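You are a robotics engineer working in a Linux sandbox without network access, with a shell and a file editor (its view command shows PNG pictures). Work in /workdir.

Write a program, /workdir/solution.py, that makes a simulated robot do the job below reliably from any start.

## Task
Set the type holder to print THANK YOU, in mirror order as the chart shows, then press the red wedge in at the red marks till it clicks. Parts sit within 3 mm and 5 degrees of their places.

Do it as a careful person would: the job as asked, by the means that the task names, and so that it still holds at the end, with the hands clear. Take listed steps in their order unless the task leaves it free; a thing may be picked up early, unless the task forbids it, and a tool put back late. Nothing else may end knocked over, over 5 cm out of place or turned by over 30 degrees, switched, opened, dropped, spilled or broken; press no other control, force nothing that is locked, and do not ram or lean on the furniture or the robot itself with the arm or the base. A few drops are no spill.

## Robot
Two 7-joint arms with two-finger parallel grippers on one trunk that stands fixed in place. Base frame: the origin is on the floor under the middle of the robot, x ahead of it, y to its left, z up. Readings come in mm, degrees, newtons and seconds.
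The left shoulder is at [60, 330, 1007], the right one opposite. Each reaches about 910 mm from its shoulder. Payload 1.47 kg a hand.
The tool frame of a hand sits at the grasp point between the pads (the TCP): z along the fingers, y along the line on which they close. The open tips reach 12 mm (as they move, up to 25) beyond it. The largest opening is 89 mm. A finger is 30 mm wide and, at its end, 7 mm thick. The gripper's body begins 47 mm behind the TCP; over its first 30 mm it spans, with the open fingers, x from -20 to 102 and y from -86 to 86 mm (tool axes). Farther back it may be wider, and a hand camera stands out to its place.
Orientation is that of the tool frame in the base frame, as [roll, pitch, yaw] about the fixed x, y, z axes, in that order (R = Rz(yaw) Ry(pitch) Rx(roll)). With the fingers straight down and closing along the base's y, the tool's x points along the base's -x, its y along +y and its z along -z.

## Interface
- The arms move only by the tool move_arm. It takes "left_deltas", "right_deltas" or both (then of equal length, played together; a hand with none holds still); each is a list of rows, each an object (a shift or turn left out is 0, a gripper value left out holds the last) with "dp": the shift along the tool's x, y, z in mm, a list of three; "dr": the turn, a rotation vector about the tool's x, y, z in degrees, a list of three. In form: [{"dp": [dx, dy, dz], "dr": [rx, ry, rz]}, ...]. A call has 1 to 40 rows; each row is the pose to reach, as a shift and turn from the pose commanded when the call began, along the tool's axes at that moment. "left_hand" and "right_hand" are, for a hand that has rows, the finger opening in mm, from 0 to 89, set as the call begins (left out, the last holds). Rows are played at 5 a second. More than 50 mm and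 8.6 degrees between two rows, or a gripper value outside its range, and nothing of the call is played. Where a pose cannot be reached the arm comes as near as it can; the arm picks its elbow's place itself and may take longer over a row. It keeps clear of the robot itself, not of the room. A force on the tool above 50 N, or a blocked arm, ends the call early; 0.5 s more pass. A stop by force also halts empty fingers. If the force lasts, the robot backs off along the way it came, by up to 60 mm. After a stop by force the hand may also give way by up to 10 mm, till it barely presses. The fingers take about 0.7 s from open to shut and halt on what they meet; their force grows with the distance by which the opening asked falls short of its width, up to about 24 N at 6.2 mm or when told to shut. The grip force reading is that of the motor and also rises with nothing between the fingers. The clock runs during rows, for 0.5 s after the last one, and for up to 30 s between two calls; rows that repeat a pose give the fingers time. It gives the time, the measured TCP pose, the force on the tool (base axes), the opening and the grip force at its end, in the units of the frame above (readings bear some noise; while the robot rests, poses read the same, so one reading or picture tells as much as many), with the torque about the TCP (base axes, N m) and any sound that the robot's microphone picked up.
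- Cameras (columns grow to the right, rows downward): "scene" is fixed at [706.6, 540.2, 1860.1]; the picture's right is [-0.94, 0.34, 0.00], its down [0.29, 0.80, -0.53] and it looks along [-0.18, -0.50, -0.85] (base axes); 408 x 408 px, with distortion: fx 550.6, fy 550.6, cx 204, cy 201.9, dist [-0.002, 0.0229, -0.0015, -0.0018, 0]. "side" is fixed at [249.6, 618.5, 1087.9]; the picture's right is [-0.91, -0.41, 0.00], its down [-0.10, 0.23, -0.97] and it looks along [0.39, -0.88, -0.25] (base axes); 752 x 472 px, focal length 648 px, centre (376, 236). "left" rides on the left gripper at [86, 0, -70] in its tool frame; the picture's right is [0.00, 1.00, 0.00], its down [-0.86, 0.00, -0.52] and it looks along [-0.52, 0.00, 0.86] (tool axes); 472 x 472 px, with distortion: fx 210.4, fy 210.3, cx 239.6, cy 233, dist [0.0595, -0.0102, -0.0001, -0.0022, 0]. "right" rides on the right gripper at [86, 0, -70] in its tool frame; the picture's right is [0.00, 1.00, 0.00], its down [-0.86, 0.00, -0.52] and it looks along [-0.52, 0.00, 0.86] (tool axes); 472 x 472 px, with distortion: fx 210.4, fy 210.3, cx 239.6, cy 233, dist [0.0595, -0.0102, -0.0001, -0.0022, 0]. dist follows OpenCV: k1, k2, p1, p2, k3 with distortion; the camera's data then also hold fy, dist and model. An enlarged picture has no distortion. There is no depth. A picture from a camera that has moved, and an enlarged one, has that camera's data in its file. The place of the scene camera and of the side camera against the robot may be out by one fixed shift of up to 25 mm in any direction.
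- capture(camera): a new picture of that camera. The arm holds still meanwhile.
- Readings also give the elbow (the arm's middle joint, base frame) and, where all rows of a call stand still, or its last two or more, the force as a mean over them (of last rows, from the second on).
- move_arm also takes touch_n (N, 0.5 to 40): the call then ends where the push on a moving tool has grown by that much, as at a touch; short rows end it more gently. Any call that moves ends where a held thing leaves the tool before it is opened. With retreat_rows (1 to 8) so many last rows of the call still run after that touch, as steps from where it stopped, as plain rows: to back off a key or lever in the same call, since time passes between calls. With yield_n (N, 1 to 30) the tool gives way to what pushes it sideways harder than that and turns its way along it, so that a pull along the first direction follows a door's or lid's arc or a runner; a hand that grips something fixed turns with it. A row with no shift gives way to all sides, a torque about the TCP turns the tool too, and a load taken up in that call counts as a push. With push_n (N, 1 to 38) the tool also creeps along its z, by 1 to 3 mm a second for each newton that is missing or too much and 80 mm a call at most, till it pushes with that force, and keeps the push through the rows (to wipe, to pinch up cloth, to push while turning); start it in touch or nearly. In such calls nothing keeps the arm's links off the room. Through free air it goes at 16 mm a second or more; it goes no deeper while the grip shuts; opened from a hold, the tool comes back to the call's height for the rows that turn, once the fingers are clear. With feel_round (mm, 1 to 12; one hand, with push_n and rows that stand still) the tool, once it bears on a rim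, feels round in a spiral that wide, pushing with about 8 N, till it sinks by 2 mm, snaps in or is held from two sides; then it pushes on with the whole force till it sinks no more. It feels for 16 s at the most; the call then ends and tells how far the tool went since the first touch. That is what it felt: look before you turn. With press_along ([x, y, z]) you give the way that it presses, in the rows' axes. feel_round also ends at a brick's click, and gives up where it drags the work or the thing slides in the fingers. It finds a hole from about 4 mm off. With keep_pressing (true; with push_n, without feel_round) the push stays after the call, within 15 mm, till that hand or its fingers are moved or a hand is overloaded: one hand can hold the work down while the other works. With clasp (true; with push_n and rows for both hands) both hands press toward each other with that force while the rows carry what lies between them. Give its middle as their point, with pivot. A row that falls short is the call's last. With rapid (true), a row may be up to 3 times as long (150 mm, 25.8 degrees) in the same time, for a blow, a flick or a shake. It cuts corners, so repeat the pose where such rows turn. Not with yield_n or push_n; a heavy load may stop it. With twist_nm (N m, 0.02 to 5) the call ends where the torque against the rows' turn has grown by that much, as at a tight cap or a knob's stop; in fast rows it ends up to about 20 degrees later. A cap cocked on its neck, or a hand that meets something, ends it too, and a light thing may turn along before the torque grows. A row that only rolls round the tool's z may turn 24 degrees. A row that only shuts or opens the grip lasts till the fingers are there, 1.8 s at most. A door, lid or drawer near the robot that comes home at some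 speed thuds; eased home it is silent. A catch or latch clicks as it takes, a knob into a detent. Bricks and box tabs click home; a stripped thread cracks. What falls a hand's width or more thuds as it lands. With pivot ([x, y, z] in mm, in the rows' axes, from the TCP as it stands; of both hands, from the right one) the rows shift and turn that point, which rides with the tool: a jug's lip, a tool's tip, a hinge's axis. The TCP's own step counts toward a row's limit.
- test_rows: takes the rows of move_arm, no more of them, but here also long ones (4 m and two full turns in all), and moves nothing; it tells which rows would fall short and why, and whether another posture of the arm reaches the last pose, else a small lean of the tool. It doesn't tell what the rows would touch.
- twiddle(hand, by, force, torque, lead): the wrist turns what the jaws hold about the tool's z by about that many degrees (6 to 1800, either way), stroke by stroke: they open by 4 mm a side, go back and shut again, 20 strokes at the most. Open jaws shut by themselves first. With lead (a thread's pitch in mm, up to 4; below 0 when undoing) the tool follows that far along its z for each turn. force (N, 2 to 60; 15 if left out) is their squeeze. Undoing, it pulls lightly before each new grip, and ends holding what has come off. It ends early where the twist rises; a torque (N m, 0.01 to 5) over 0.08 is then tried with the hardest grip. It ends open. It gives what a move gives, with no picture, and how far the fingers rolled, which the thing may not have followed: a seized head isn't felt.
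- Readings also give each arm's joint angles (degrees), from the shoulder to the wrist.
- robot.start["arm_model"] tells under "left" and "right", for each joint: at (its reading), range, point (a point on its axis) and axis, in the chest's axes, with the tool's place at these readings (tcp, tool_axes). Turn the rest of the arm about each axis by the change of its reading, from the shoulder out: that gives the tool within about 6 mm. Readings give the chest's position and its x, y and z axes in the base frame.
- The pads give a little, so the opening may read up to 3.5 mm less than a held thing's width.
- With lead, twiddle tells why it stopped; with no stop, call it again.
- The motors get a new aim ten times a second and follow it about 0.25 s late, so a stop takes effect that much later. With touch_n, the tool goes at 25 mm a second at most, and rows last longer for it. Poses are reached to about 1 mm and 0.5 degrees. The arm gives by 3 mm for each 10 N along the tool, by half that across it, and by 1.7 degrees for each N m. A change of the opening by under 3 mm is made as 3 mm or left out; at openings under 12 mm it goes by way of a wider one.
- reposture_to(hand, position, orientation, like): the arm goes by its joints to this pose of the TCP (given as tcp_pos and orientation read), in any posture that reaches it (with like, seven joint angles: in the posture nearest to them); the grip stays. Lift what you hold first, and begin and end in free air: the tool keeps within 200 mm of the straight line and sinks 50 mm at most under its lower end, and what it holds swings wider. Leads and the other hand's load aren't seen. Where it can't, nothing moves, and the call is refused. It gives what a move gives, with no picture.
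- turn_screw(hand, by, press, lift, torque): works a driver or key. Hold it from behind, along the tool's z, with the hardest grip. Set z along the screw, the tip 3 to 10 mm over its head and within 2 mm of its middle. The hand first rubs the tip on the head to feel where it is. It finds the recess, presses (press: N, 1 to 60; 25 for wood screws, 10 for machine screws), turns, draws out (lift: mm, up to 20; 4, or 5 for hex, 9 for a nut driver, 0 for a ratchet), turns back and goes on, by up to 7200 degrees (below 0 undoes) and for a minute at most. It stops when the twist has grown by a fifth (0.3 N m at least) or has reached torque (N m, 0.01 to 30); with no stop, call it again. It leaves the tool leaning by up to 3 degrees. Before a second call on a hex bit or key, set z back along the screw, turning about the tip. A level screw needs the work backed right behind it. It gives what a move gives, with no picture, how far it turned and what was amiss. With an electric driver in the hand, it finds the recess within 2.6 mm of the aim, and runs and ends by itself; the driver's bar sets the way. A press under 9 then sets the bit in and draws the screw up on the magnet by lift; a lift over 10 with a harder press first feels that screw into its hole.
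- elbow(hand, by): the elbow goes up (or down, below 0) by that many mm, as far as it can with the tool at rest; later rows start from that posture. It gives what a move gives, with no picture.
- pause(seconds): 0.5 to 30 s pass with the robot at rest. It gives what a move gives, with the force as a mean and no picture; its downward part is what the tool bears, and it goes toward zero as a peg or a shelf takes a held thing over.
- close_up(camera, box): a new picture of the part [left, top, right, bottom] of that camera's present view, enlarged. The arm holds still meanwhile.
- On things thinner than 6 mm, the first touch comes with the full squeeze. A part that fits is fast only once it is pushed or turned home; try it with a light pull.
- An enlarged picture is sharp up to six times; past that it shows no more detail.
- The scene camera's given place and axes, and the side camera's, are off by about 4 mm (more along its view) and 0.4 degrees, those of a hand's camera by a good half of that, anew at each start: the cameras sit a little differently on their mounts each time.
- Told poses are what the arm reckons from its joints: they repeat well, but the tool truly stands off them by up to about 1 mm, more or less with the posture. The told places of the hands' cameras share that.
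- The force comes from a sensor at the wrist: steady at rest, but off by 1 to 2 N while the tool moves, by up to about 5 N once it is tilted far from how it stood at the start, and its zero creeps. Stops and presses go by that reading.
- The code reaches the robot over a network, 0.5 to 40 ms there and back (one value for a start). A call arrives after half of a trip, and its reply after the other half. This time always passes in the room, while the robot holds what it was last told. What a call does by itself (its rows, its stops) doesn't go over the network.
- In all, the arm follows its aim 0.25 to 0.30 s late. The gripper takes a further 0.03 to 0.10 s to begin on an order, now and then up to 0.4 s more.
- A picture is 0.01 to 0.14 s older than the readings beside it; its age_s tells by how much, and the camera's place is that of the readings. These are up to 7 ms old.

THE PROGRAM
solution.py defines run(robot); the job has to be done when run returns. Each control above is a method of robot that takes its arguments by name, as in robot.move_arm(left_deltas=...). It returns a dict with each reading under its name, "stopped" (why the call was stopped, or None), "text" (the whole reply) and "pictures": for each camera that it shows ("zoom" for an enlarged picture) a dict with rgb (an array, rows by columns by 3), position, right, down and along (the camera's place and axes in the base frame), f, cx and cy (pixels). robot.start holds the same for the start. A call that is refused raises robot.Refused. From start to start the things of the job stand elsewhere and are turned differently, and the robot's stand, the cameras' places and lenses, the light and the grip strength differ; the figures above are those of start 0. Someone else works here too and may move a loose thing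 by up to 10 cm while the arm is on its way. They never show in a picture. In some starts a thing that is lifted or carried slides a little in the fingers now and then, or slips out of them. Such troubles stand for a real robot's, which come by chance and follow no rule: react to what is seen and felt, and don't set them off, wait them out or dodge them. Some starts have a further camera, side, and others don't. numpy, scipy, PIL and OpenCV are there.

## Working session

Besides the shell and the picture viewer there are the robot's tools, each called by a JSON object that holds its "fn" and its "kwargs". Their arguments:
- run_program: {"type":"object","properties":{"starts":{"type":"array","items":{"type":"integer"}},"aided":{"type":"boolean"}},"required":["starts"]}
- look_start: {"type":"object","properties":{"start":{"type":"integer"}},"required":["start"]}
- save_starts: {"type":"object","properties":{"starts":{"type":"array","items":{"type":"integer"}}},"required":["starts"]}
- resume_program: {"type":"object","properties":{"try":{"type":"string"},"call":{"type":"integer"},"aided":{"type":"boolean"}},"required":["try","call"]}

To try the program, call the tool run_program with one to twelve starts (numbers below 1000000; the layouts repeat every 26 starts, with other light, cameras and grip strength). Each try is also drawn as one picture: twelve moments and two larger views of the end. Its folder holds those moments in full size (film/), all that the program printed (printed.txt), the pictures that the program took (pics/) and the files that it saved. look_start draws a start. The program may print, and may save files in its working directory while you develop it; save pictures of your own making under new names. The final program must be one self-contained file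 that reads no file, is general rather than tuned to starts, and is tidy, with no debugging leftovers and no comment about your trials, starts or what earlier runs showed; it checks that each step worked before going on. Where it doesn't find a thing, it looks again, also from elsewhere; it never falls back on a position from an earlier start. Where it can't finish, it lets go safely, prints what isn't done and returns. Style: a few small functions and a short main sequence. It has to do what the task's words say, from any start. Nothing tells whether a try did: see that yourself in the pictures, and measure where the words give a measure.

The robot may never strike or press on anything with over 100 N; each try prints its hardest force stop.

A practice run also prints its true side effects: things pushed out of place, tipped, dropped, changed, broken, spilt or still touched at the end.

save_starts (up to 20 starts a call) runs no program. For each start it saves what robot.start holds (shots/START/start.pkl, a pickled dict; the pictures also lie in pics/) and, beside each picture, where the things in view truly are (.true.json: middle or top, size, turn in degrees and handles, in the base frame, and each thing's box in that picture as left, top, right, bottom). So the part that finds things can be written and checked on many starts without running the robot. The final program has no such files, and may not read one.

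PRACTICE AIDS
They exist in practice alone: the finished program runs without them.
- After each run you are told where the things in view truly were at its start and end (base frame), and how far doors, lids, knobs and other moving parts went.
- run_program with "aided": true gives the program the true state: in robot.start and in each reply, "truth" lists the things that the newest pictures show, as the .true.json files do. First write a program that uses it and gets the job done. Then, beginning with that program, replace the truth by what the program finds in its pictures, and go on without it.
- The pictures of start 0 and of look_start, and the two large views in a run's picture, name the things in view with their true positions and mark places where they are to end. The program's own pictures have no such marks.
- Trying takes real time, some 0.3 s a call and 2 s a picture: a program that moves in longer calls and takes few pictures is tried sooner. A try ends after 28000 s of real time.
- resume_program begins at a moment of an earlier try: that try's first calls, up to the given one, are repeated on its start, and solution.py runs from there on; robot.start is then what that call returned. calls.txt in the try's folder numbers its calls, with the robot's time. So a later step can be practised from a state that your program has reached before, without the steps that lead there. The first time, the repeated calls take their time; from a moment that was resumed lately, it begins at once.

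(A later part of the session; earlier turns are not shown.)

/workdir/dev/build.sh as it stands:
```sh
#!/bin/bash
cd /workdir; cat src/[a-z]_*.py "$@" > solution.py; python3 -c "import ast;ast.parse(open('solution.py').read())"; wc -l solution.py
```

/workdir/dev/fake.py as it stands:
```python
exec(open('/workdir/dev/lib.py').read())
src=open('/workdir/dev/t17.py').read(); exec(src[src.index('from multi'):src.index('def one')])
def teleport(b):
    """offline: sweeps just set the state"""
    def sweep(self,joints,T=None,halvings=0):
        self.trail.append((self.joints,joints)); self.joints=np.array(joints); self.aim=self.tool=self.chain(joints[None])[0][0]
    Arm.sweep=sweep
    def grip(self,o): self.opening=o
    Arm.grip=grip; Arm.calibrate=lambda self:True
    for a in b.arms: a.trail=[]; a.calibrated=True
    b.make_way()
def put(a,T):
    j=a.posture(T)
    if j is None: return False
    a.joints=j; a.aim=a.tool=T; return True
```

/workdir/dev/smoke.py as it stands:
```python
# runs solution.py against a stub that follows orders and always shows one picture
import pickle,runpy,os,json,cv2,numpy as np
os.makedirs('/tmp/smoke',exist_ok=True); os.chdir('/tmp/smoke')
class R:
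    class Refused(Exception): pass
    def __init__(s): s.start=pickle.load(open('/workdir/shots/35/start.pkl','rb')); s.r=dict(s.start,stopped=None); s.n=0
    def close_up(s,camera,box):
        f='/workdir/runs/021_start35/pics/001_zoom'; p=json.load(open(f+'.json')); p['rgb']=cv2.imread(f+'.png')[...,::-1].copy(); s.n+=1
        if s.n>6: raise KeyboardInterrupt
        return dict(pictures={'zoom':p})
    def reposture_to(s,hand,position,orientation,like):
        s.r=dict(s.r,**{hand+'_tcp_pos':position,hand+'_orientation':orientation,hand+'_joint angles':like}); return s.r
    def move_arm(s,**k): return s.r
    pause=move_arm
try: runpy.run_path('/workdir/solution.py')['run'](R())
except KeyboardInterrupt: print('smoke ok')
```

```bash
cd /workdir && cat src/f_read.py src/g_bench.py
```

```text
# ---------------------------------------------------------------- reading type

@functools.cache
def stencil(sign):
    """A sign as it stands on a printing face, mirrored, at four pixels to the millimetre."""
    canvas, turn = np.zeros((200, 200), np.uint8), np.linspace(0, 2 * np.pi, 200)
    if sign == 'flower':
        curve = np.array([np.cos(turn), np.sin(turn)]) * (42 + 38 * abs(np.cos(4 * turn)) ** 0.7)
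        cv2.circle(cv2.fillPoly(canvas, [(100 + curve.T).astype(np.int32)], 255), (100, 100), 17, 0, -1)
    elif sign == 'heart':
        curve = np.array([16 * np.sin(turn) ** 3, np.cos(np.outer(turn, (1, 2, 3, 4))) @ (-13, 5, 2, 1)])
        cv2.fillPoly(canvas, [(100 + 5 * curve.T).astype(np.int32)], 255)
    else:
        cv2.putText(canvas, sign, (30, 160), cv2.FONT_HERSHEY_SIMPLEX, 5, 255, 22)
    left, top, width, height = cv2.boundingRect(canvas)
    columns, rows = (41, 46) if sign.isupper() else (48, 48)
    ink = cv2.resize(canvas[top:top + height, left:left + width][:, ::-1], (columns, rows), interpolation=cv2.INTER_AREA)
    return cv2.GaussianBlur(np.pad(ink, ((7, 7), (1, 1))).astype(np.float32), (0, 0), 1.5)


def ink_on(view, face):
    """How dark a face of a block is all over, at four pixels to the millimetre."""
    return -view.flatten(face, np.arange(-7, 7, 0.25), np.arange(9, -9, -0.25))[..., 0]


def likeness(ink, model):
    return cv2.matchTemplate(np.ascontiguousarray(ink), model, cv2.TM_CCOEFF_NORMED).max()


def read_block(view, T):
    """The sign on an upright block or None, its pose with the sign's head toward y, and whether that is certain.

    Letters that look the same upside down are told by the label on their front side.
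    """
    turns = T, T @ pose(yaw=180)
    score, sign, turn = max((likeness(ink_on(view, turns[turn] @ pose(z=13.5)), stencil(sign)), sign, turn)
                            for turn in (0, 1) for sign in SIGNS)
    if score < 0.74:
        return None, T, False
    if sign not in ('H', 'N', 'O'):
        return sign, turns[turn], True
    slant = unit(apply(inv(T), view.eye))[1]
    turn = int(slant > 0)
    ink = ink_on(view, turns[turn] @ pose(0, -10.85, 2.5, roll=90) @ np.diag([-0.8, 0.8, 1, 1]))
    labelled, blank = likeness(ink, stencil(sign)) > 0.65, ink[10:-10, 6:-6].std() < 0.09
    return (sign, turns[turn ^ int(blank)], True) if abs(slant) > 0.25 and labelled != blank else (sign, T, False)


# ---------------------------------------------------------------- the bench

class Piece:
    """A loose piece as last seen. It is known once its sign and its front side have been made out."""

    def __init__(self, shape, T):
        self.shape, self.pose, self.setbacks = shape, T, 0
        self.sign, self.known = ('wedge', True) if shape is WEDGE else (None, False)

    @property
    def place(self):
        return self.pose[:3, 3]

    @property
    def upright(self):
        return self.pose[2, 2] > 0.98

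    def solid(self):
        return self.shape.hull.moved(self.pose)


class Bench:
    """The two arms, and what they have seen of the holder and the pieces.

    The line holds the pieces that are set; it counts as shaken from the time that a hand works at the holder
    until its last piece has been seen in place. The leads are places that need a fresh look, and tried lists
    the grasps of the present piece, so that one that has failed is not taken again.
    """

    def __init__(self, robot):
        self.robot, self.holder, self.fixtures, self.shaken = robot, None, [], False
        self.pieces, self.line, self.leads, self.tried, self.overviews = [], [], [], [], []
        self.holder_looks = itertools.cycle([(25, (90, 135, 45, 0, 180)), (12, (180, 135, 90, 0)), (0, (0, 45, 90, 180))])
        self.survey_stands = itertools.cycle([(0, 90), (40, 180), (-40, 0), (20, 270)])
        self.inspection_angles = itertools.cycle([0, 30, -30])
        self.arms = [Arm(robot, side, self) for side in ('right', 'left')]

    def furnish(self, holder, doubt=0):
        """Place the holder and all that stands round it; the walls are taken nearer by the doubt."""
        self.holder = holder
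        self.fixtures = [solid.moved(holder) for solid in (BOARD, HOLDER, CHART, TABLE, *NEIGHBOUR)]
        self.fixtures += [wall.moved(holder @ pose(-doubt, -doubt)) for wall in WALLS]

    def solids(self, without=None):
        return self.fixtures + [piece.solid() for piece in self.pieces if piece is not without]

    def on_holder(self, piece):
        return HOLDER.distance(apply(inv(self.holder), piece.place) * (1, 1, 0)) < 1

    def make_way(self, arm=None):
        """Park the arms, all but one."""
        for other in reversed(self.arms):
            if other is not arm and not agree(other.aim, other.rest, 10, 10):
                other.travel(other.rest)

    def look_at(self, point, distance, sights=(), spins=(0, 180, 90, 135, 45, 270), arms=None):
        """Bring a camera to bear on a point: along one of the sights (bearing, lean), or as steeply as it can."""
        solids, off_the_wall = self.solids(), [(yaw_of(self.holder) + bearing, 40) for bearing in (45, 0)]
        for sight, arm in itertools.product((*sights, 0, 20, 35, *off_the_wall), arms or self.arms):
            outward = point - arm.pivots[0]
            bearing, lean = sight if np.ndim(sight) else (np.degrees(np.arctan2(outward[1], outward[0])), sight)
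            for spin in spins:
                slanted = pose(*point, yaw=bearing, pitch=-lean) @ pose(yaw=yaw_of(self.holder) + spin - bearing)
                T = slanted @ pose(-70, 0, distance - 70) @ DOWNWARD
                if hand_gap(T, 60, solids) > 15 and arm.posture(T) is not None:
                    self.make_way(arm)
                    if arm.route(T):
                        arm.travel(T)
                        arm.grip(60)
                        if arm.calibrate():
                            return arm
        raise Trouble('no camera can be brought to bear on a place')

    def blinds(self, place):
        """What may hide a part of a piece at a place."""
        return ([piece.solid() for piece in self.pieces if 12 < norm(piece.place - place) < 60]
                + [wall.moved(self.holder) for wall in HOLDER_WALLS[1:] if wall.distance(apply(inv(self.holder), place)) < 30])

    def refit_holder(self, view, blinds=()):
        """Adjust the holder's place to the edges of its top."""
        blinds = [*blinds, *(piece.solid() for piece in self.pieces), CHART.moved(self.holder)]
        share, T = fit_edges(view, lambda eye: HOLDER_RIM, self.holder, SLIDING, (3, 2, 1.2, 0.8, 0.6), blinds)
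        if share < 0.35:
            raise Trouble('the holder is not where it was')
        self.furnish(T)

    def find_holder(self):
        """Find the holder from afar and then from above, and feel how high it is."""
        picture = self.robot.close_up(camera='scene', box=[0, 0, 408, 408])['pictures']['zoom']
        doubt, spins = next(self.holder_looks)
        self.furnish(match_holder(View(picture), pose(600, -200, HOLDER_TOP), 500, 4, range(0, 360, 5))[1], doubt)
        arm = self.look_at(self.holder[:3, 3], 290, spins=spins)
        score, T = match_holder(arm.close_up(self.holder[:3, 3], 180), self.holder, 60, 2, range(-5, 6))
        if score < 0.5:
            raise Trouble('the holder is not to be seen')
        self.furnish(T)
        self.refit_holder(arm.close_up(self.holder[:3, 3], 125))
        arm, over = self.point_at(pose(yaw=90))
        if not arm.glide(pose(z=-10) @ over, step=1, touch_n=3)['stopped']:
            raise Trouble('the holder is not to be felt')
        self.furnish(pose(z=(arm.tool - over)[2, 3]) @ self.holder)
        arm.glide(LIFT @ over)

    def point_at(self, spot):
        """Bring shut fingers close over a spot in the holder's frame. Returns the arm and its pose at the touch."""
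        for arm, yaw in itertools.product(self.arms, (0, 180)):
            over = self.holder @ spot @ pose(z=tip_length(0), yaw=yaw) @ DOWNWARD
            if can_reach(arm, over, 0.1):
                self.make_way(arm)
                arm.travel(LIFT @ over)
                arm.grip(0)
                arm.glide(pose(z=10) @ over, step=10, hold=1)
                return arm, over
        raise Trouble('no hand reaches the holder')

    def study(self, view, shape, place):
        """Enter the piece that a view shows near a place, in the stead of what was thought to be there."""
        guesses = [piece.pose for piece in self.pieces if piece.shape is shape and norm(piece.place - place) < 20]
        score, T = fit_piece(view, shape, place, self.holder, guesses, self.blinds(place))
        if score < FAIR_FIT or any(norm(piece.place - T[:3, 3]) < 10 for piece in self.line):
            return None
        piece = Piece(shape, T)
        for old in [old for old in self.pieces if norm(old.place - T[:3, 3]) < 10]:
            self.pieces.remove(old)
            for turned in (T, T @ pose(yaw=180)):
                if old.shape is shape and agree(old.pose, turned, 5, 10):
                    piece, old.pose = old, turned
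        if piece.upright and not piece.known:
            sign, piece.pose, piece.known = read_block(view, piece.pose)
            piece.sign = sign or piece.sign
        self.pieces.append(piece)
        return piece

    def scan(self, arm, view):
        """Study each coloured patch on the table that is not yet accounted for."""
        blinds = [solid.moved(self.holder) for solid in (CHART, *NEIGHBOUR, *RED_MARKS)]
        for shape in (BLOCK, WEDGE):
            for patch in coloured_patches(view, shape, 0.14):
                place, foot = (view.on_level(patch.mean((0, 1)), self.holder[2, 3] + z) for z in (-8, TABLE_TOP))
                known = [piece.solid() for piece in self.pieces if piece.known or not piece.upright]
                if (cv2.contourArea(patch) > 12 * view.scale(place) ** 2 and norm((place - view.eye)[:2]) < 280
                        and TABLE.distance(apply(inv(self.holder), foot)) < 12
                        and not any(solid.hides(view.eye, foot) for solid in blinds + known)):
                    self.study(arm.close_up(place, 30), shape, place)

    def look_round(self, place, spin=90):
        """Scan the part of the table round a place."""
        arm = self.look_at(np.append(place[:2], self.holder[2, 3] + BOARD_TOP), 290,
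                           spins=spin + np.array([0, 45, -45, 90, -90, 180]))
        for left in (0, 222):
            self.overviews.append(arm.picture(left, 0, 250))
            self.scan(arm, self.overviews[-1])

    def survey(self):
        """Look the whole table over, each time from other places."""
        shift, spin = next(self.survey_stands)
        for x, y in ((240, 90), (240, -80), (0, -50), (-220, -80), (-220, 100)):
            self.look_round(apply(self.holder, (x + shift, y, 0)), spin)

    def search(self):
        """Look for a missing piece: where the last overviews hint at a block on its face, or else everywhere."""
        hints = [fit for view in self.overviews for fit in face_down_blocks(view, view.middle, 170, self.holder)]
        checked, self.overviews = [], []
        for score, T in ranked(hints):
            if score > FAIR_FIT and len(checked) < 3 and gap(T[:3, 3], self.solids() + checked) > 5:
                piece = Piece(BLOCK, T)
                self.pieces.append(piece)
                checked.append(piece.solid())
                try:
                    return self.inspect(piece)
                except Trouble:
                    self.pieces = [other for other in self.pieces if other is not piece]
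        self.survey()

    def inspect(self, piece):
        """Look closely at a piece's top and front, each time from another angle."""
        bearings = sorted(yaw_of(piece.pose) + np.array([-90, 90]) + next(self.inspection_angles),
                          key=lambda bearing: -np.cos(np.radians(bearing)))
        self.confirm(self.look_at(piece.place, 170, [(bearing, 25) for bearing in bearings]), piece)

    def holds(self, piece, slot):
        """Whether a look from the front shows the piece sitting in its slot, the right way round."""
        arm = self.look_at(piece.place, 170, [(yaw_of(self.holder) + 90, 25)], spins=(90, 135, 45, 0, 180))
        view = arm.close_up(piece.place, 30)
        for share, T in ranked(fit_edges(view, piece.shape.outline, self.holder @ slot @ pose(x), SLIDING,
                                         (1.5, 1, 0.7), self.blinds(piece.place)) for x in (0, -2, 2)):
            sign, turned, _ = read_block(view, T) if piece.shape is BLOCK else ('wedge', T, True)
            if share > FAIR_FIT and sign == piece.sign:
                piece.pose = T if sign == 'flower' else turned
                return agree(piece.pose, self.holder @ slot, 3.5, 10)
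        return False

    def admit(self, piece, slot):
        """Add a piece to the line if it is seen in its slot. Returns whether it was."""
        if norm(apply(inv(self.holder @ slot), piece.place)) < 3.5 and self.holds(piece, slot):
            self.line, self.shaken, piece.pose = [*self.line, piece], False, self.holder @ slot
        return piece in self.line

    def confirm(self, arm, piece):
        """Make sure that a piece is where it was thought to be, and see what else is round it."""
        found = self.study(arm.close_up(piece.place, 30), piece.shape, piece.place) is piece
        if not found and piece in self.pieces:
            self.pieces.remove(piece)
        self.scan(arm, arm.close_up(piece.place, 90))
        if not found:
            raise Trouble('a piece is not where it was')
```

```bash
cd /workdir && cat src/h_plan.py src/i_handle.py
```

```text
# ---------------------------------------------------------------- planning grasps

HOVER, LIFT = pose(z=60), pose(z=40)
FINGER_REACH, FINGER_ROOM, SPARE_OPENING = 25, 1.7, 9
GRASP_ANGLES = [quarter + angle for quarter in range(0, 360, 90) for angle in (0, 20, 35, 55, 70)]
STANDING = [pose(yaw=yaw) for yaw in range(0, 360, 45)]
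LYING = [turn @ pose(pitch=pitch, roll=roll) for turn in STANDING for pitch, roll in ((90, 0), (-90, 0), (0, 90), (0, -90))]


@functools.cache
def bites(shape, axis, angle):
    """The grasps across one axis of a piece from one angle, as tool poses in its frame, the firmest first."""
    attitude = frame(np.roll(np.eye(3), axis - 1, axis=0), 0) @ pose(pitch=angle)
    face = grid(*(np.arange(size) + 0.5 - size / 2 if index != axis else [0] for index, size in enumerate(shape.size)))
    found = []
    for offset, depth in itertools.product(np.linspace(-11.5, 11.5, 11), range(4, -8, -1)):
        grasp = attitude @ pose(offset, 0, depth - FINGER_REACH)
        x, _, z = apply(inv(grasp), face).T
        area = np.sum((abs(x) < 15) & (z < FINGER_REACH))
        found += [(area - abs(offset), grasp)] * int(area > 55)
    return [grasp for _, grasp in ranked(found)]


def grasp_width(shape, grasp):
    return round(shape.size @ abs(grasp[:3, 1]))


def finger_room(shape, grasp, T, solids):
    """The room that the hand has when it takes or leaves a piece at the pose T."""
    width = grasp_width(shape, grasp)
    return min(hand_gap(T @ grasp, opening, solids) for opening in (width + SPARE_OPENING, width))


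def near(solids, T):
    return [solid for solid in solids if solid.distance(T[:3, 3]) < 170]


def points_down(tool, slope):
    """Whether the fingers point downward, and close along a line that slopes by no more than that."""
    return tool[2, 2] < -0.5 and abs(tool[2, 1]) < slope


def can_reach(arm, tool, slope):
    return points_down(tool, slope) and all(arm.posture(up @ tool) is not None for up in (np.eye(4), HOVER))


def all_ways(bench, shape):
    """Each arm with each angle at which it may hold a piece, and the grasps from that angle."""
    return [(arm, [grasp @ pose(yaw=flip) for grasp in bites(shape, axis, angle)])
            for axis, angle, flip, arm in itertools.product(range(3), GRASP_ANGLES, (0, 180), bench.arms)]


def moves(bench, shape, ways, T, targets, solids):
    """Each target to which a piece can be brought from the pose T, with the arm and the grasp for it."""
    @functools.cache
    def takes(index):
        (arm, grasps), around = ways[index], near(solids, T)
        failed = any(other is arm and agree(tool, T @ grasps[0], 25, 10) for other, tool in bench.tried)
        return not failed and can_reach(arm, T @ grasps[0], 0.35) and [
            grasp for grasp in grasps if finger_room(shape, grasp, T, around) > FINGER_ROOM]

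    def leaves(index, target):
        (arm, grasps), around = ways[index], near(solids, target)
        if points_down(target @ grasps[0], 0.1) and takes(index) and can_reach(arm, target @ grasps[0], 0.1):
            for grasp in takes(index):
                if (finger_room(shape, grasp, target, around) > FINGER_ROOM
                        and can_reach(arm, T @ grasp, 0.35) and can_reach(arm, target @ grasp, 0.1)):
                    return arm, grasp, target
        return None

    def awkwardness(index, target):
        arm, grasps = ways[index]
        leans = sum((1 + (end @ grasps[0])[2, 2]) ** 2 for end in (T, target))
        return leans + 0.01 * bench.arms.index(arm) + 0.005 * abs(grasps[0][2, 1])

    downward = [index for index, (_, grasps) in enumerate(ways) if points_down(T @ grasps[0], 0.35)]
    for target in targets:
        order = sorted(downward, key=lambda index: awkwardness(index, target))
        yield from itertools.islice(filter(None, (leaves(index, target) for index in order)), 1)


def resting_poses(bench, piece, turns):
    """Poses of a piece on free parts of the board; first those that are roomy, near, and far from the table's edge."""
    places = grid(range(-250, 251, 10), range(-50, 121, 10), [BOARD_TOP])
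    spots = apply(bench.holder, places)
    room = gap(spots + (0, 0, 20), [solid for solid in bench.solids(without=piece)
                                    if solid.corners[:, 2].max() > spots[0, 2] + 1])
    merit = (np.minimum(room, 50) + 0.25 * np.minimum(places[:, 1], 20)
             - 0.05 * norm(spots - piece.place, axis=1) - 0.08 * norm(spots - bench.arms[0].pivots[0], axis=1))
    chosen = []
    for spot in spots[room > 22][np.argsort(-merit[room > 22])]:
        if all(norm(spot - other) > 45 for other in chosen):
            chosen.append(spot)
    turns = [frame(bench.holder[:3, :3], 0) @ turn for turn in turns]
    return [pose(*spot - (0, 0, apply(turn, piece.shape.hull.corners)[:, 2].min())) @ turn
            for spot in chosen[:14] for turn in turns]


def rough_move(bench, piece):
    """A move that takes a piece with level jaws, as squarely as there is room for, and puts it down as it is; or None."""
    attitude, solids = frame(bench.holder[:3, :3].T @ piece.pose[:3, :3], 0), bench.solids(without=piece)
    targets = resting_poses(bench, piece, [turn @ attitude for turn in STANDING])
    ways = [(arm, grasps) for arm, grasps in all_ways(bench, piece.shape) if abs(grasps[0][1, 1]) > 0.9]
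    twists = [inv(attitude) @ pose(yaw=yaw) for yaw in range(0, 180, 12)]
    plans = (moves(bench, piece.shape, [(arm, twist @ grasps) for arm, grasps in ways], piece.pose, targets, solids)
             for twist in sorted(twists, key=lambda twist: grasp_width(piece.shape, twist)))
    return next(itertools.chain.from_iterable(plans), None)


def plan_move(bench, piece, slot, is_due):
    """A move that sets a piece into a slot if it is due, or else one that brings it a step nearer to that; or None.

    The steps lead from lying to standing to the slot.
    """
    solids, ways = bench.solids(without=piece), all_ways(bench, piece.shape)
    steps = [[slot], resting_poses(bench, piece, STANDING), resting_poses(bench, piece, LYING)]
    steep = [(arm, grasps) for arm, grasps in ways if grasps[0][2, 2] < -0.9 and abs(grasps[0][1, 1]) > 0.9]

    def options(T, step):
        return moves(bench, piece.shape, ways if step else steep, T, steps[step], solids)

    for step in range(0 if is_due else 1, 3):
        for arm, grasp, target in itertools.islice(options(piece.pose, step), 30):
            if step == 0 or any(options(target, step - 1)):
                return arm, grasp, target
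    return rough_move(bench, piece)


def tracks(bench, T, target, height):
    """Ways to carry a piece from the pose T to a height over a target, first those on which a slip would do least harm.

    They run straight or in front of the holder. Their rows hold a point, and how much of the turn is done there.
    A piece that is tipped would tumble far, so that is best done last, close over the target.
    """
    start, over, end = T[:3, 3], (LIFT @ target)[:3, 3], target[:3, 3] + (0, 0, height)
    (first, _, low), (last, _, high) = apply(inv(bench.holder), [start, over]).clip(-250, 250)
    middles = np.array([start, over]), apply(bench.holder, [(first, -48, low), (last, -48, high)])
    things = [piece.solid() for piece in bench.pieces] + [solid.moved(bench.holder) for solid in (HOLDER, CHART)]

    def risk(path):
        points = np.vstack([spread(a, b, 5)[1:] for a, b in itertools.pairwise(path)])
        _, inward, fall = (apply(inv(bench.holder), points) - (0, TABLE_EDGE, TABLE_TOP)).T
        points[:, 2] = bench.holder[2, 3] - 10
        return fall @ (0.1 + 8 * np.exp(-inward / 30) + np.exp(-gap(points, things).clip(10) / 15))

    paths = sorted(([start, *middle + (0, 0, lift), over, end, end] for middle in middles for lift in (0, 20)), key=risk)
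    turns = [(0, 0, 0, 0, 0, 1)] * int(T[2, :3] @ target[2, :3] < 0.9) + [(0, 0, 1, 1, 1, 1)]
    return [np.column_stack([path, turn]) for turn in turns for path in paths]


# ---------------------------------------------------------------- handling pieces

def glide_freely(arm, goal, **options):
    stopped = arm.glide(goal, **options)['stopped']
    if stopped or not agree(arm.tool, goal, 4, 3):
        arm.aim = arm.tool
        raise Trouble(stopped or 'a pose was not reached')


def rise(bench, arm):
    """Go straight up until the fingers and their load are above the pieces."""
    height = bench.holder[2, 3] + 70 - arm.aim[2, 3]
    if height > 1:
        arm.glide(pose(z=height) @ arm.aim, step=8)


def pick_up(bench, arm, piece, grasp):
    width = grasp_width(piece.shape, grasp)
    if not arm.calibrated:
        bench.look_at(piece.place, 290, arms=[arm])
    bench.make_way(arm)
    arm.grip(width + SPARE_OPENING)
    arm.travel(HOVER @ piece.pose @ grasp)
    glide_freely(arm, arm.aim)
    bench.confirm(arm, piece)
    if finger_room(piece.shape, grasp, piece.pose, bench.solids(without=piece)) < 0.5:
        raise Trouble('the fingers have no room')
    bench.pieces.remove(piece)
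    glide_freely(arm, pose(z=32) @ piece.pose @ grasp, hold=1)
    glide_freely(arm, piece.pose @ grasp, step=4, touch_n=4)
    arm.grip(0)
    if not piece.shape.size[abs(grasp[:3, 1]).argmax()] - 2 < arm.opening < width + 2:
        arm.grip(arm.opening + SPARE_OPENING)
        raise Trouble('a piece is not well in the fingers')
    arm.load = piece, grasp
    glide_freely(arm, LIFT @ arm.aim, step=8, hold=1)


def grasp_seen(arm, shape, grasp):
    """The grasp as the camera shows it, for a piece may have slid in the fingers; None if it can't be made out."""
    T = arm.tool @ inv(grasp)
    view, (across, closing, down) = arm.close_up(T[:3, 3], 30), arm.tool[:3, :3].T
    fits = []
    for x, z, turn in grid(range(-6, 7, 3), range(-6, 7, 3), range(-16, 17, 8)):
        guess = frame(Rotation.from_rotvec(turn * closing, degrees=True).as_matrix() @ T[:3, :3],
                      T[:3, 3] + x * across + z * down)
        share, seen = fit_edges(view, shape.outline, guess, shifts_and_turn(closing), (1.5, 1, 0.6))
        evidence = (share - 0.3) * len(shape.outline(apply(inv(seen), view.eye))) / 120
        fits.append((evidence - np.dot(apart(T, seen), (0.02, 0.003)), share, seen))
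    _, share, seen = best(fits)
    return inv(seen) @ arm.tool if share > FAIR_FIT else None


def carry(bench, arm, target, height):
    """Bring the piece in the fingers to a height over a target. Returns whether its grasp still suits the target."""
    piece, grasp = arm.load
    ways = tracks(bench, arm.aim @ inv(grasp), target, height)
    arm.travel(pose(z=height) @ target @ grasp, apply(inv(grasp), piece.shape.points), ways)
    glide_freely(arm, arm.aim)
    if arm.opening < 5:
        raise Trouble('a piece has slipped out')
    seen = grasp_seen(arm, piece.shape, grasp)
    suits = (seen is not None and (agree(seen, grasp, 2, 3) or arm.posture(target @ seen) is not None)
             and finger_room(piece.shape, seen, target, bench.solids()) > -1.5)
    arm.load = piece, seen if suits else grasp
    return suits


def let_go(bench, arm):
    arm.grip(arm.opening + SPARE_OPENING)
    arm.load = None
    rise(bench, arm)


def put_down(bench, arm, target):
    carry(bench, arm, target, 20)
    goal = target @ arm.load[1]
    glide_freely(arm, pose(z=18) @ goal, hold=1)
    if not arm.glide(pose(z=4) @ goal, step=3, touch_n=3, hold=1)['stopped']:
        arm.glide(pose(z=-8) @ goal, step=0.7, touch_n=2)
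    let_go(bench, arm)


def set_aside(bench, arm):
    """Put what the fingers hold on a free part of the board, or failing that straight down."""
    (piece, grasp), solids = arm.load, bench.solids()
    for target in resting_poses(bench, piece, STANDING) + resting_poses(bench, piece, LYING):
        if (can_reach(arm, target @ grasp, 0.1) and finger_room(piece.shape, grasp, target, solids) > 0.5
                and arm.route(LIFT @ target @ grasp, apply(inv(grasp), piece.shape.points))):
            return put_down(bench, arm, target)
    arm.glide(pose(z=-110) @ arm.aim, step=3, touch_n=2)
    let_go(bench, arm)


def insert(bench, arm, shape, slot):
    """Lower a piece into the channel, a little way off the line, and bring it up to the line."""
    if not carry(bench, arm, bench.holder @ slot, 40):
        raise Trouble('a piece has slid in the fingers')
    grasp, bench.shaken = arm.load[1], True
    hand = box((-17, 17), (-45, 45), (-30, 27)).moved(arm.tool), shape.hull.moved(arm.tool @ inv(grasp))
    bench.refit_holder(arm.picture(86, 0, 300), hand)

    def at(x, z):
        return bench.holder @ pose(x, 0, z) @ slot @ grasp

    glide_freely(arm, at(8, 32), hold=1)
    if shape is BLOCK:
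        glide_freely(arm, at(8, 12), step=4, touch_n=4, hold=1)
        glide_freely(arm, at(3, 2), step=1.2, touch_n=8, hold=1)
        arm.glide(at(-4, 2), step=0.5, touch_n=3.2)
        arm.glide(pose(z=-5) @ arm.aim, step=0.7, touch_n=3.5)
    else:
        glide_freely(arm, at(0.5, 12), step=3, touch_n=6, hold=1)
        arm.glide(at(0, 0), step=0.7, touch_n=5)
    let_go(bench, arm)


def free_hands(bench):
    """Lift the hands off the table, put down what they hold, and note where that may be found."""
    for arm in bench.arms:
        rise(bench, arm)
        if arm.load:
            if arm.opening > 5:
                set_aside(bench, arm)
            bench.leads.append(arm.tool[:3, 3])
        arm.load = None


def move(bench, piece, slot, is_due):
    """Set a piece into a slot if it is due, or bring it a step nearer to that."""
    goal = bench.holder @ slot
    plan = plan_move(bench, piece, goal, is_due)
    if not plan:
        bench.tried, piece.setbacks = [], piece.setbacks + 1
        bench.inspect(piece)
        raise Trouble('there is no way to move a piece')
    arm, grasp, target = plan
    bench.tried.append((arm, piece.pose @ grasp))
    bench.leads, bench.shaken = [piece.place], bench.shaken or bench.on_holder(piece)
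    pick_up(bench, arm, piece, grasp)
    if target is goal:
        insert(bench, arm, piece.shape, slot)
    else:
        put_down(bench, arm, target)
    piece.pose, bench.leads = target, [target[:3, 3]]
    bench.pieces.append(piece)
    if not bench.admit(piece, slot):
        bench.inspect(piece)
    bench.leads = []


def work_on(bench, sign, slot):
    """Take the next step toward having the piece with a sign in its slot; strays on the holder come first."""
    free_hands(bench)
    while bench.leads:
        bench.look_round(bench.leads.pop())
    loose = [piece for piece in bench.pieces if piece not in bench.line]
    strays = [piece for piece in loose if bench.on_holder(piece)]
    if bench.shaken and bench.line and not strays:
        return bench.line.pop()
    pieces = strays or [piece for piece in loose if piece.sign == sign] or [piece for piece in loose if not piece.sign]
    if not pieces:
        return bench.search()
    piece = min(pieces, key=lambda piece: (piece.setbacks, apart(piece.pose, bench.holder @ slot)[0]))
    if piece.upright and not piece.known:
        bench.inspect(piece)
    is_due = piece.known and piece.sign == sign
    if is_due and bench.admit(piece, slot):
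        return
    if piece.sign == sign or not piece.upright or strays:
        move(bench, piece, slot, is_due)
    elif not piece.sign:
        bench.pieces.remove(piece)


def set_piece(bench):
    """Make the line one piece longer."""
    count, bench.tried, bench.overviews = len(bench.line), [], []
    for _ in range(26):
        sign, slot = ORDER[len(bench.line)]
        try:
            work_on(bench, sign, slot)
        except Trouble as trouble:
            print(f'{sign}: {trouble}')
        if len(bench.line) > count:
            return
    raise Trouble(f'the {sign} could not be set')


def press_wedge(bench):
    """Press on the wedge's head, with the fingers clear of the last block, harder each time till it clicks."""
    arm, over = bench.point_at(WEDGE_SLOT @ pose(11.5, 0, WEDGE.size[2] / 2))
    clicked = any(arm.glide(pose(z=-12) @ over, step=0.7, touch_n=force).get('heard') for force in (17, 22, 27))
    arm.glide(LIFT @ over)
    if not clicked:
        raise Trouble('the wedge does not click')


def proofread(bench):
    for piece, (_, slot) in zip(bench.line, ORDER):
        if not bench.holds(piece, slot):
            raise Trouble(f'the {piece.sign} is not seen in its place')


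def clear_hands(bench):
    free_hands(bench)
    bench.make_way()


# ---------------------------------------------------------------- the job

def persist(step, bench):
    """Give a step three tries."""
    for _ in range(2):
        try:
            return step(bench)
        except Trouble as trouble:
            print(f'{trouble}; trying again')
    return step(bench)


def run(robot):
    bench = Bench(robot)
    try:
        persist(Bench.find_holder, bench)
        while len(bench.line) < len(ORDER):
            set_piece(bench)
        persist(press_wedge, bench)
        persist(proofread, bench)
        print('The line is set and the wedge has clicked.')
    except Trouble as trouble:
        print(f'Not done: {trouble}. Pieces still to be set: {[sign for sign, _ in ORDER[len(bench.line):]]}.')
    try:
        persist(clear_hands, bench)
    except Trouble as trouble:
        print(f'The hands are not parked: {trouble}.')
```

```bash
cd /workdir && cat dev/sum.py dev/ctx.sh dev/slips.py dev/t28.py; ls runs | tail -15
```

```text
# sum.py RUNPREFIX : digest of the logs
import sys,glob,re,collections
for d in sorted(glob.glob('/workdir/runs/'+sys.argv[1]+'*'),key=lambda d:(d[:17],int(d.split('start')[1]))):
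    try: L=open(d+'/log.txt').read().split('\n')
    except OSError: continue
    s=int(d.split('start')[1]); n=sum(' SET ' in l for l in L); t=[l.split()[-1] for l in L if 'PRESSED' in l]
    print(f"== {d[14:]} L{s%26} set {n} plans {sum(' PLAN ' in l for l in L)} surveys {sum(l.startswith('SURVEY') for l in L)} pressed {t} calF {sum(l.startswith('cal') and 'False' in l for l in L)}")
    ev=[l[:110] for l in L if '!! work_on' in l or 'NOPLAN' in l or 'Error' in l or 'trying again' in l or '!! set_piece' in l]
    ev+=[l.split()[0]+' '+l[l.index('HEARD'):] for l in L if 'HEARD' in l and 'snap' not in l]
    for l in ev[:int(sys.argv[2]) if len(sys.argv)>2 else 8]: print('    ',l.replace('!! work_on ',''))
#!/bin/bash
# ctx.sh RUN from to : log lines between two call numbers
awk -v a=$2 -v b=$3 '{ if ($1 ~ /^[0-9]+$/) n=$1; if (n>=a && n<=b) print }' runs/$1*/log.txt | sed 's/  */ /g; s/stopped in row [0-9]* ([a-z]* hand): the force on the tool.*/TOUCH/; s/; the commanded pose.*//' | cut -c1-${W:-130}
import glob,re,numpy as np,sys
np.set_printoptions(precision=0,suppress=True,linewidth=170)
def nums(l): return list(map(float,re.findall(r'-?\d+\.?\d*',l)))
R=[]
for f in sorted(glob.glob('/workdir/runs/0[2-9]*/log.txt')):
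    L=open(f).read().split('\n'); plan=None
    for i,l in enumerate(L):
        if ' PLAN ' in l: plan=l
        if '!! work_on' in l and ('left the tool' in l or 'slipped out' in l):
            prev=[k for k in L[max(0,i-6):i] if ' gl ' in k][-1]; ing='left the tool' in prev
            nxt=next((k for k in L[i:i+8] if ' gl ' in k),None); nxt=prev if ing else nxt
            p=next((k for k in L[i:] if ' PLAN ' in k or 'NOPLAN' in k),None)
            sign=plan.split()[2]; g=lambda k:np.array(nums(k[k.index('['):])[:5])
            sv=sum(k.startswith('SURVEY') for k in L[i:L.index(p) if p else None])
            a=g(nxt); b=g(p) if p else np.full(5,np.nan); s=g(plan); t=g(plan.split('->')[1])
            print(f[14:-8],l.split()[0],sign[:5],'glide' if ing else 'sweep',s[:2],t[:2],'at',a[:2],'t',round(a[4]),'->',p.split()[2][:5] if p else None,b[:3],'t',b[4],'d %.0f'%np.hypot(*(a-b)[:2]),'sv',sv)
exec(open('/workdir/dev/fake.py').read())
def scene(seed,mode):
    rng=np.random.default_rng(seed); s=seed%26
    b=fake(s,rng); teleport(b); order=ORDER; k=rng.integers(12)
    for i,(sign,slot) in enumerate(order[:k+1]):
        P=[p for p in b.pieces if p.sign==sign and p not in b.line]
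        if not P:
            P=[Piece(WEDGE if sign=='wedge' else BLOCK,b.holder@pose(0,-50))]; P[0].sign=sign; P[0].known=True; b.pieces+=P
        p=P[0]
        if i<k: p.pose=b.holder@slot; b.line.append(p)
    home=apply(inv(b.holder),p.place); old=inv(b.holder)@p.pose
    for _ in range(1000):
        if mode=='drop':
            u=rng.uniform(); c=(1-u)*home[:2]+u*slot[:2,3]+rng.normal(0,25,2)
            R=pose(yaw=rng.uniform(0,360))@[pose(),pose(pitch=90),pose(pitch=90),pose(roll=90),pose(roll=180)][rng.integers(5)]
        else:
            a=rng.uniform(0,6.283); c=home[:2]+rng.uniform(30,100)*np.array([np.cos(a),np.sin(a)])
            R=pose(yaw=rng.uniform(0,360))@frame(old[:3,:3],0)
        if not(-310<c[0]<350 and -135<c[1]<240): continue
        d=BOARD.distance(np.array([*c,-28])); 
        if abs(c[0])<280 and -75<c[1]<165: lv=BOARD_TOP
        else: lv=TABLE_TOP
        T=b.holder@pose(*c,lv-apply(R,p.shape.hull.corners)[:,2].min()+0.01)@R
        pts=apply(T,p.shape.points); pts=pts[pts[:,2]>b.holder[2,3]+lv+3]
        if gap(pts,b.solids(without=p)).min()>(0.5 if mode=='drop' else 2.5): break
    p.pose=T
    return b,p,b.holder@slot,s
def one(seed):
    b,p,slot,s=scene(seed,MODE); H=inv(b.holder); A=H@p.pose; t0=time.time()
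    txt=f'{seed} L{s} {p.sign} {A[:2,3].round()} y{yaw_of(A):.0f} up{A[2,:3].round().astype(int)}'
    b.confirm=lambda *a:None
    try: b.inspect(p)
    except Trouble as e: txt+=' NOLOOK'
    for k in range(6):
        plan=plan_move(b,p,slot,True)
        if not plan: txt+=f' NOPLAN{k} near %.0f'%gap(p.place+(0,0,0),[q.solid() for q in b.pieces if q is not p]); break
        a,g,T=plan
        try:
            b.make_way(a); a.opening=grasp_width(p.shape,g)+9; a.travel(HOVER@p.pose@g); b.pieces.remove(p); a.opening-=9
            if not put(a,LIFT@p.pose@g): txt+=' NOLIFT'
            h=40 if T is slot else 20; W=tracks(b,LIFT@p.pose,T,h); ld=apply(inv(g),p.shape.points)
            k0=next((i for i,w in enumerate(W) if a.escort(pose(z=h)@T@g,ld,w)),-1); txt+=f' [{a.side[0]}{(H@T)[:2,3].round().astype(int)} {k0}/{len(W)}]'
            a.travel(pose(z=h)@T@g,ld,W)
        except Trouble as e: txt+=' NOWAY '+str(e)[:20]; break
        put(a,HOVER@T@g); p.pose=T; b.pieces.append(p)
        if T is slot: break
    else: txt+=' NOEND'
    return txt+f' n{k+1} t{time.time()-t0:.0f}'
if __name__=='__main__':
    MODE=sys.argv[1]
    for r in Pool(2).imap(one,range(int(sys.argv[2]),int(sys.argv[3]))): print(r,flush=True)
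036_start300
036_start306
036_start311
037_start312
037_start313
037_start314
037_start315
037_start316
037_start317
037_start318
037_start319
037_start320
037_start321
037_start322
037_start323
```

```bash
cd /workdir && export OMP_NUM_THREADS=1 && bash dev/build.sh dev/x_log.py && python3 dev/smoke.py && cp -r src /tmp/src_038
```

```text
1363 solution.py
smoke ok
```

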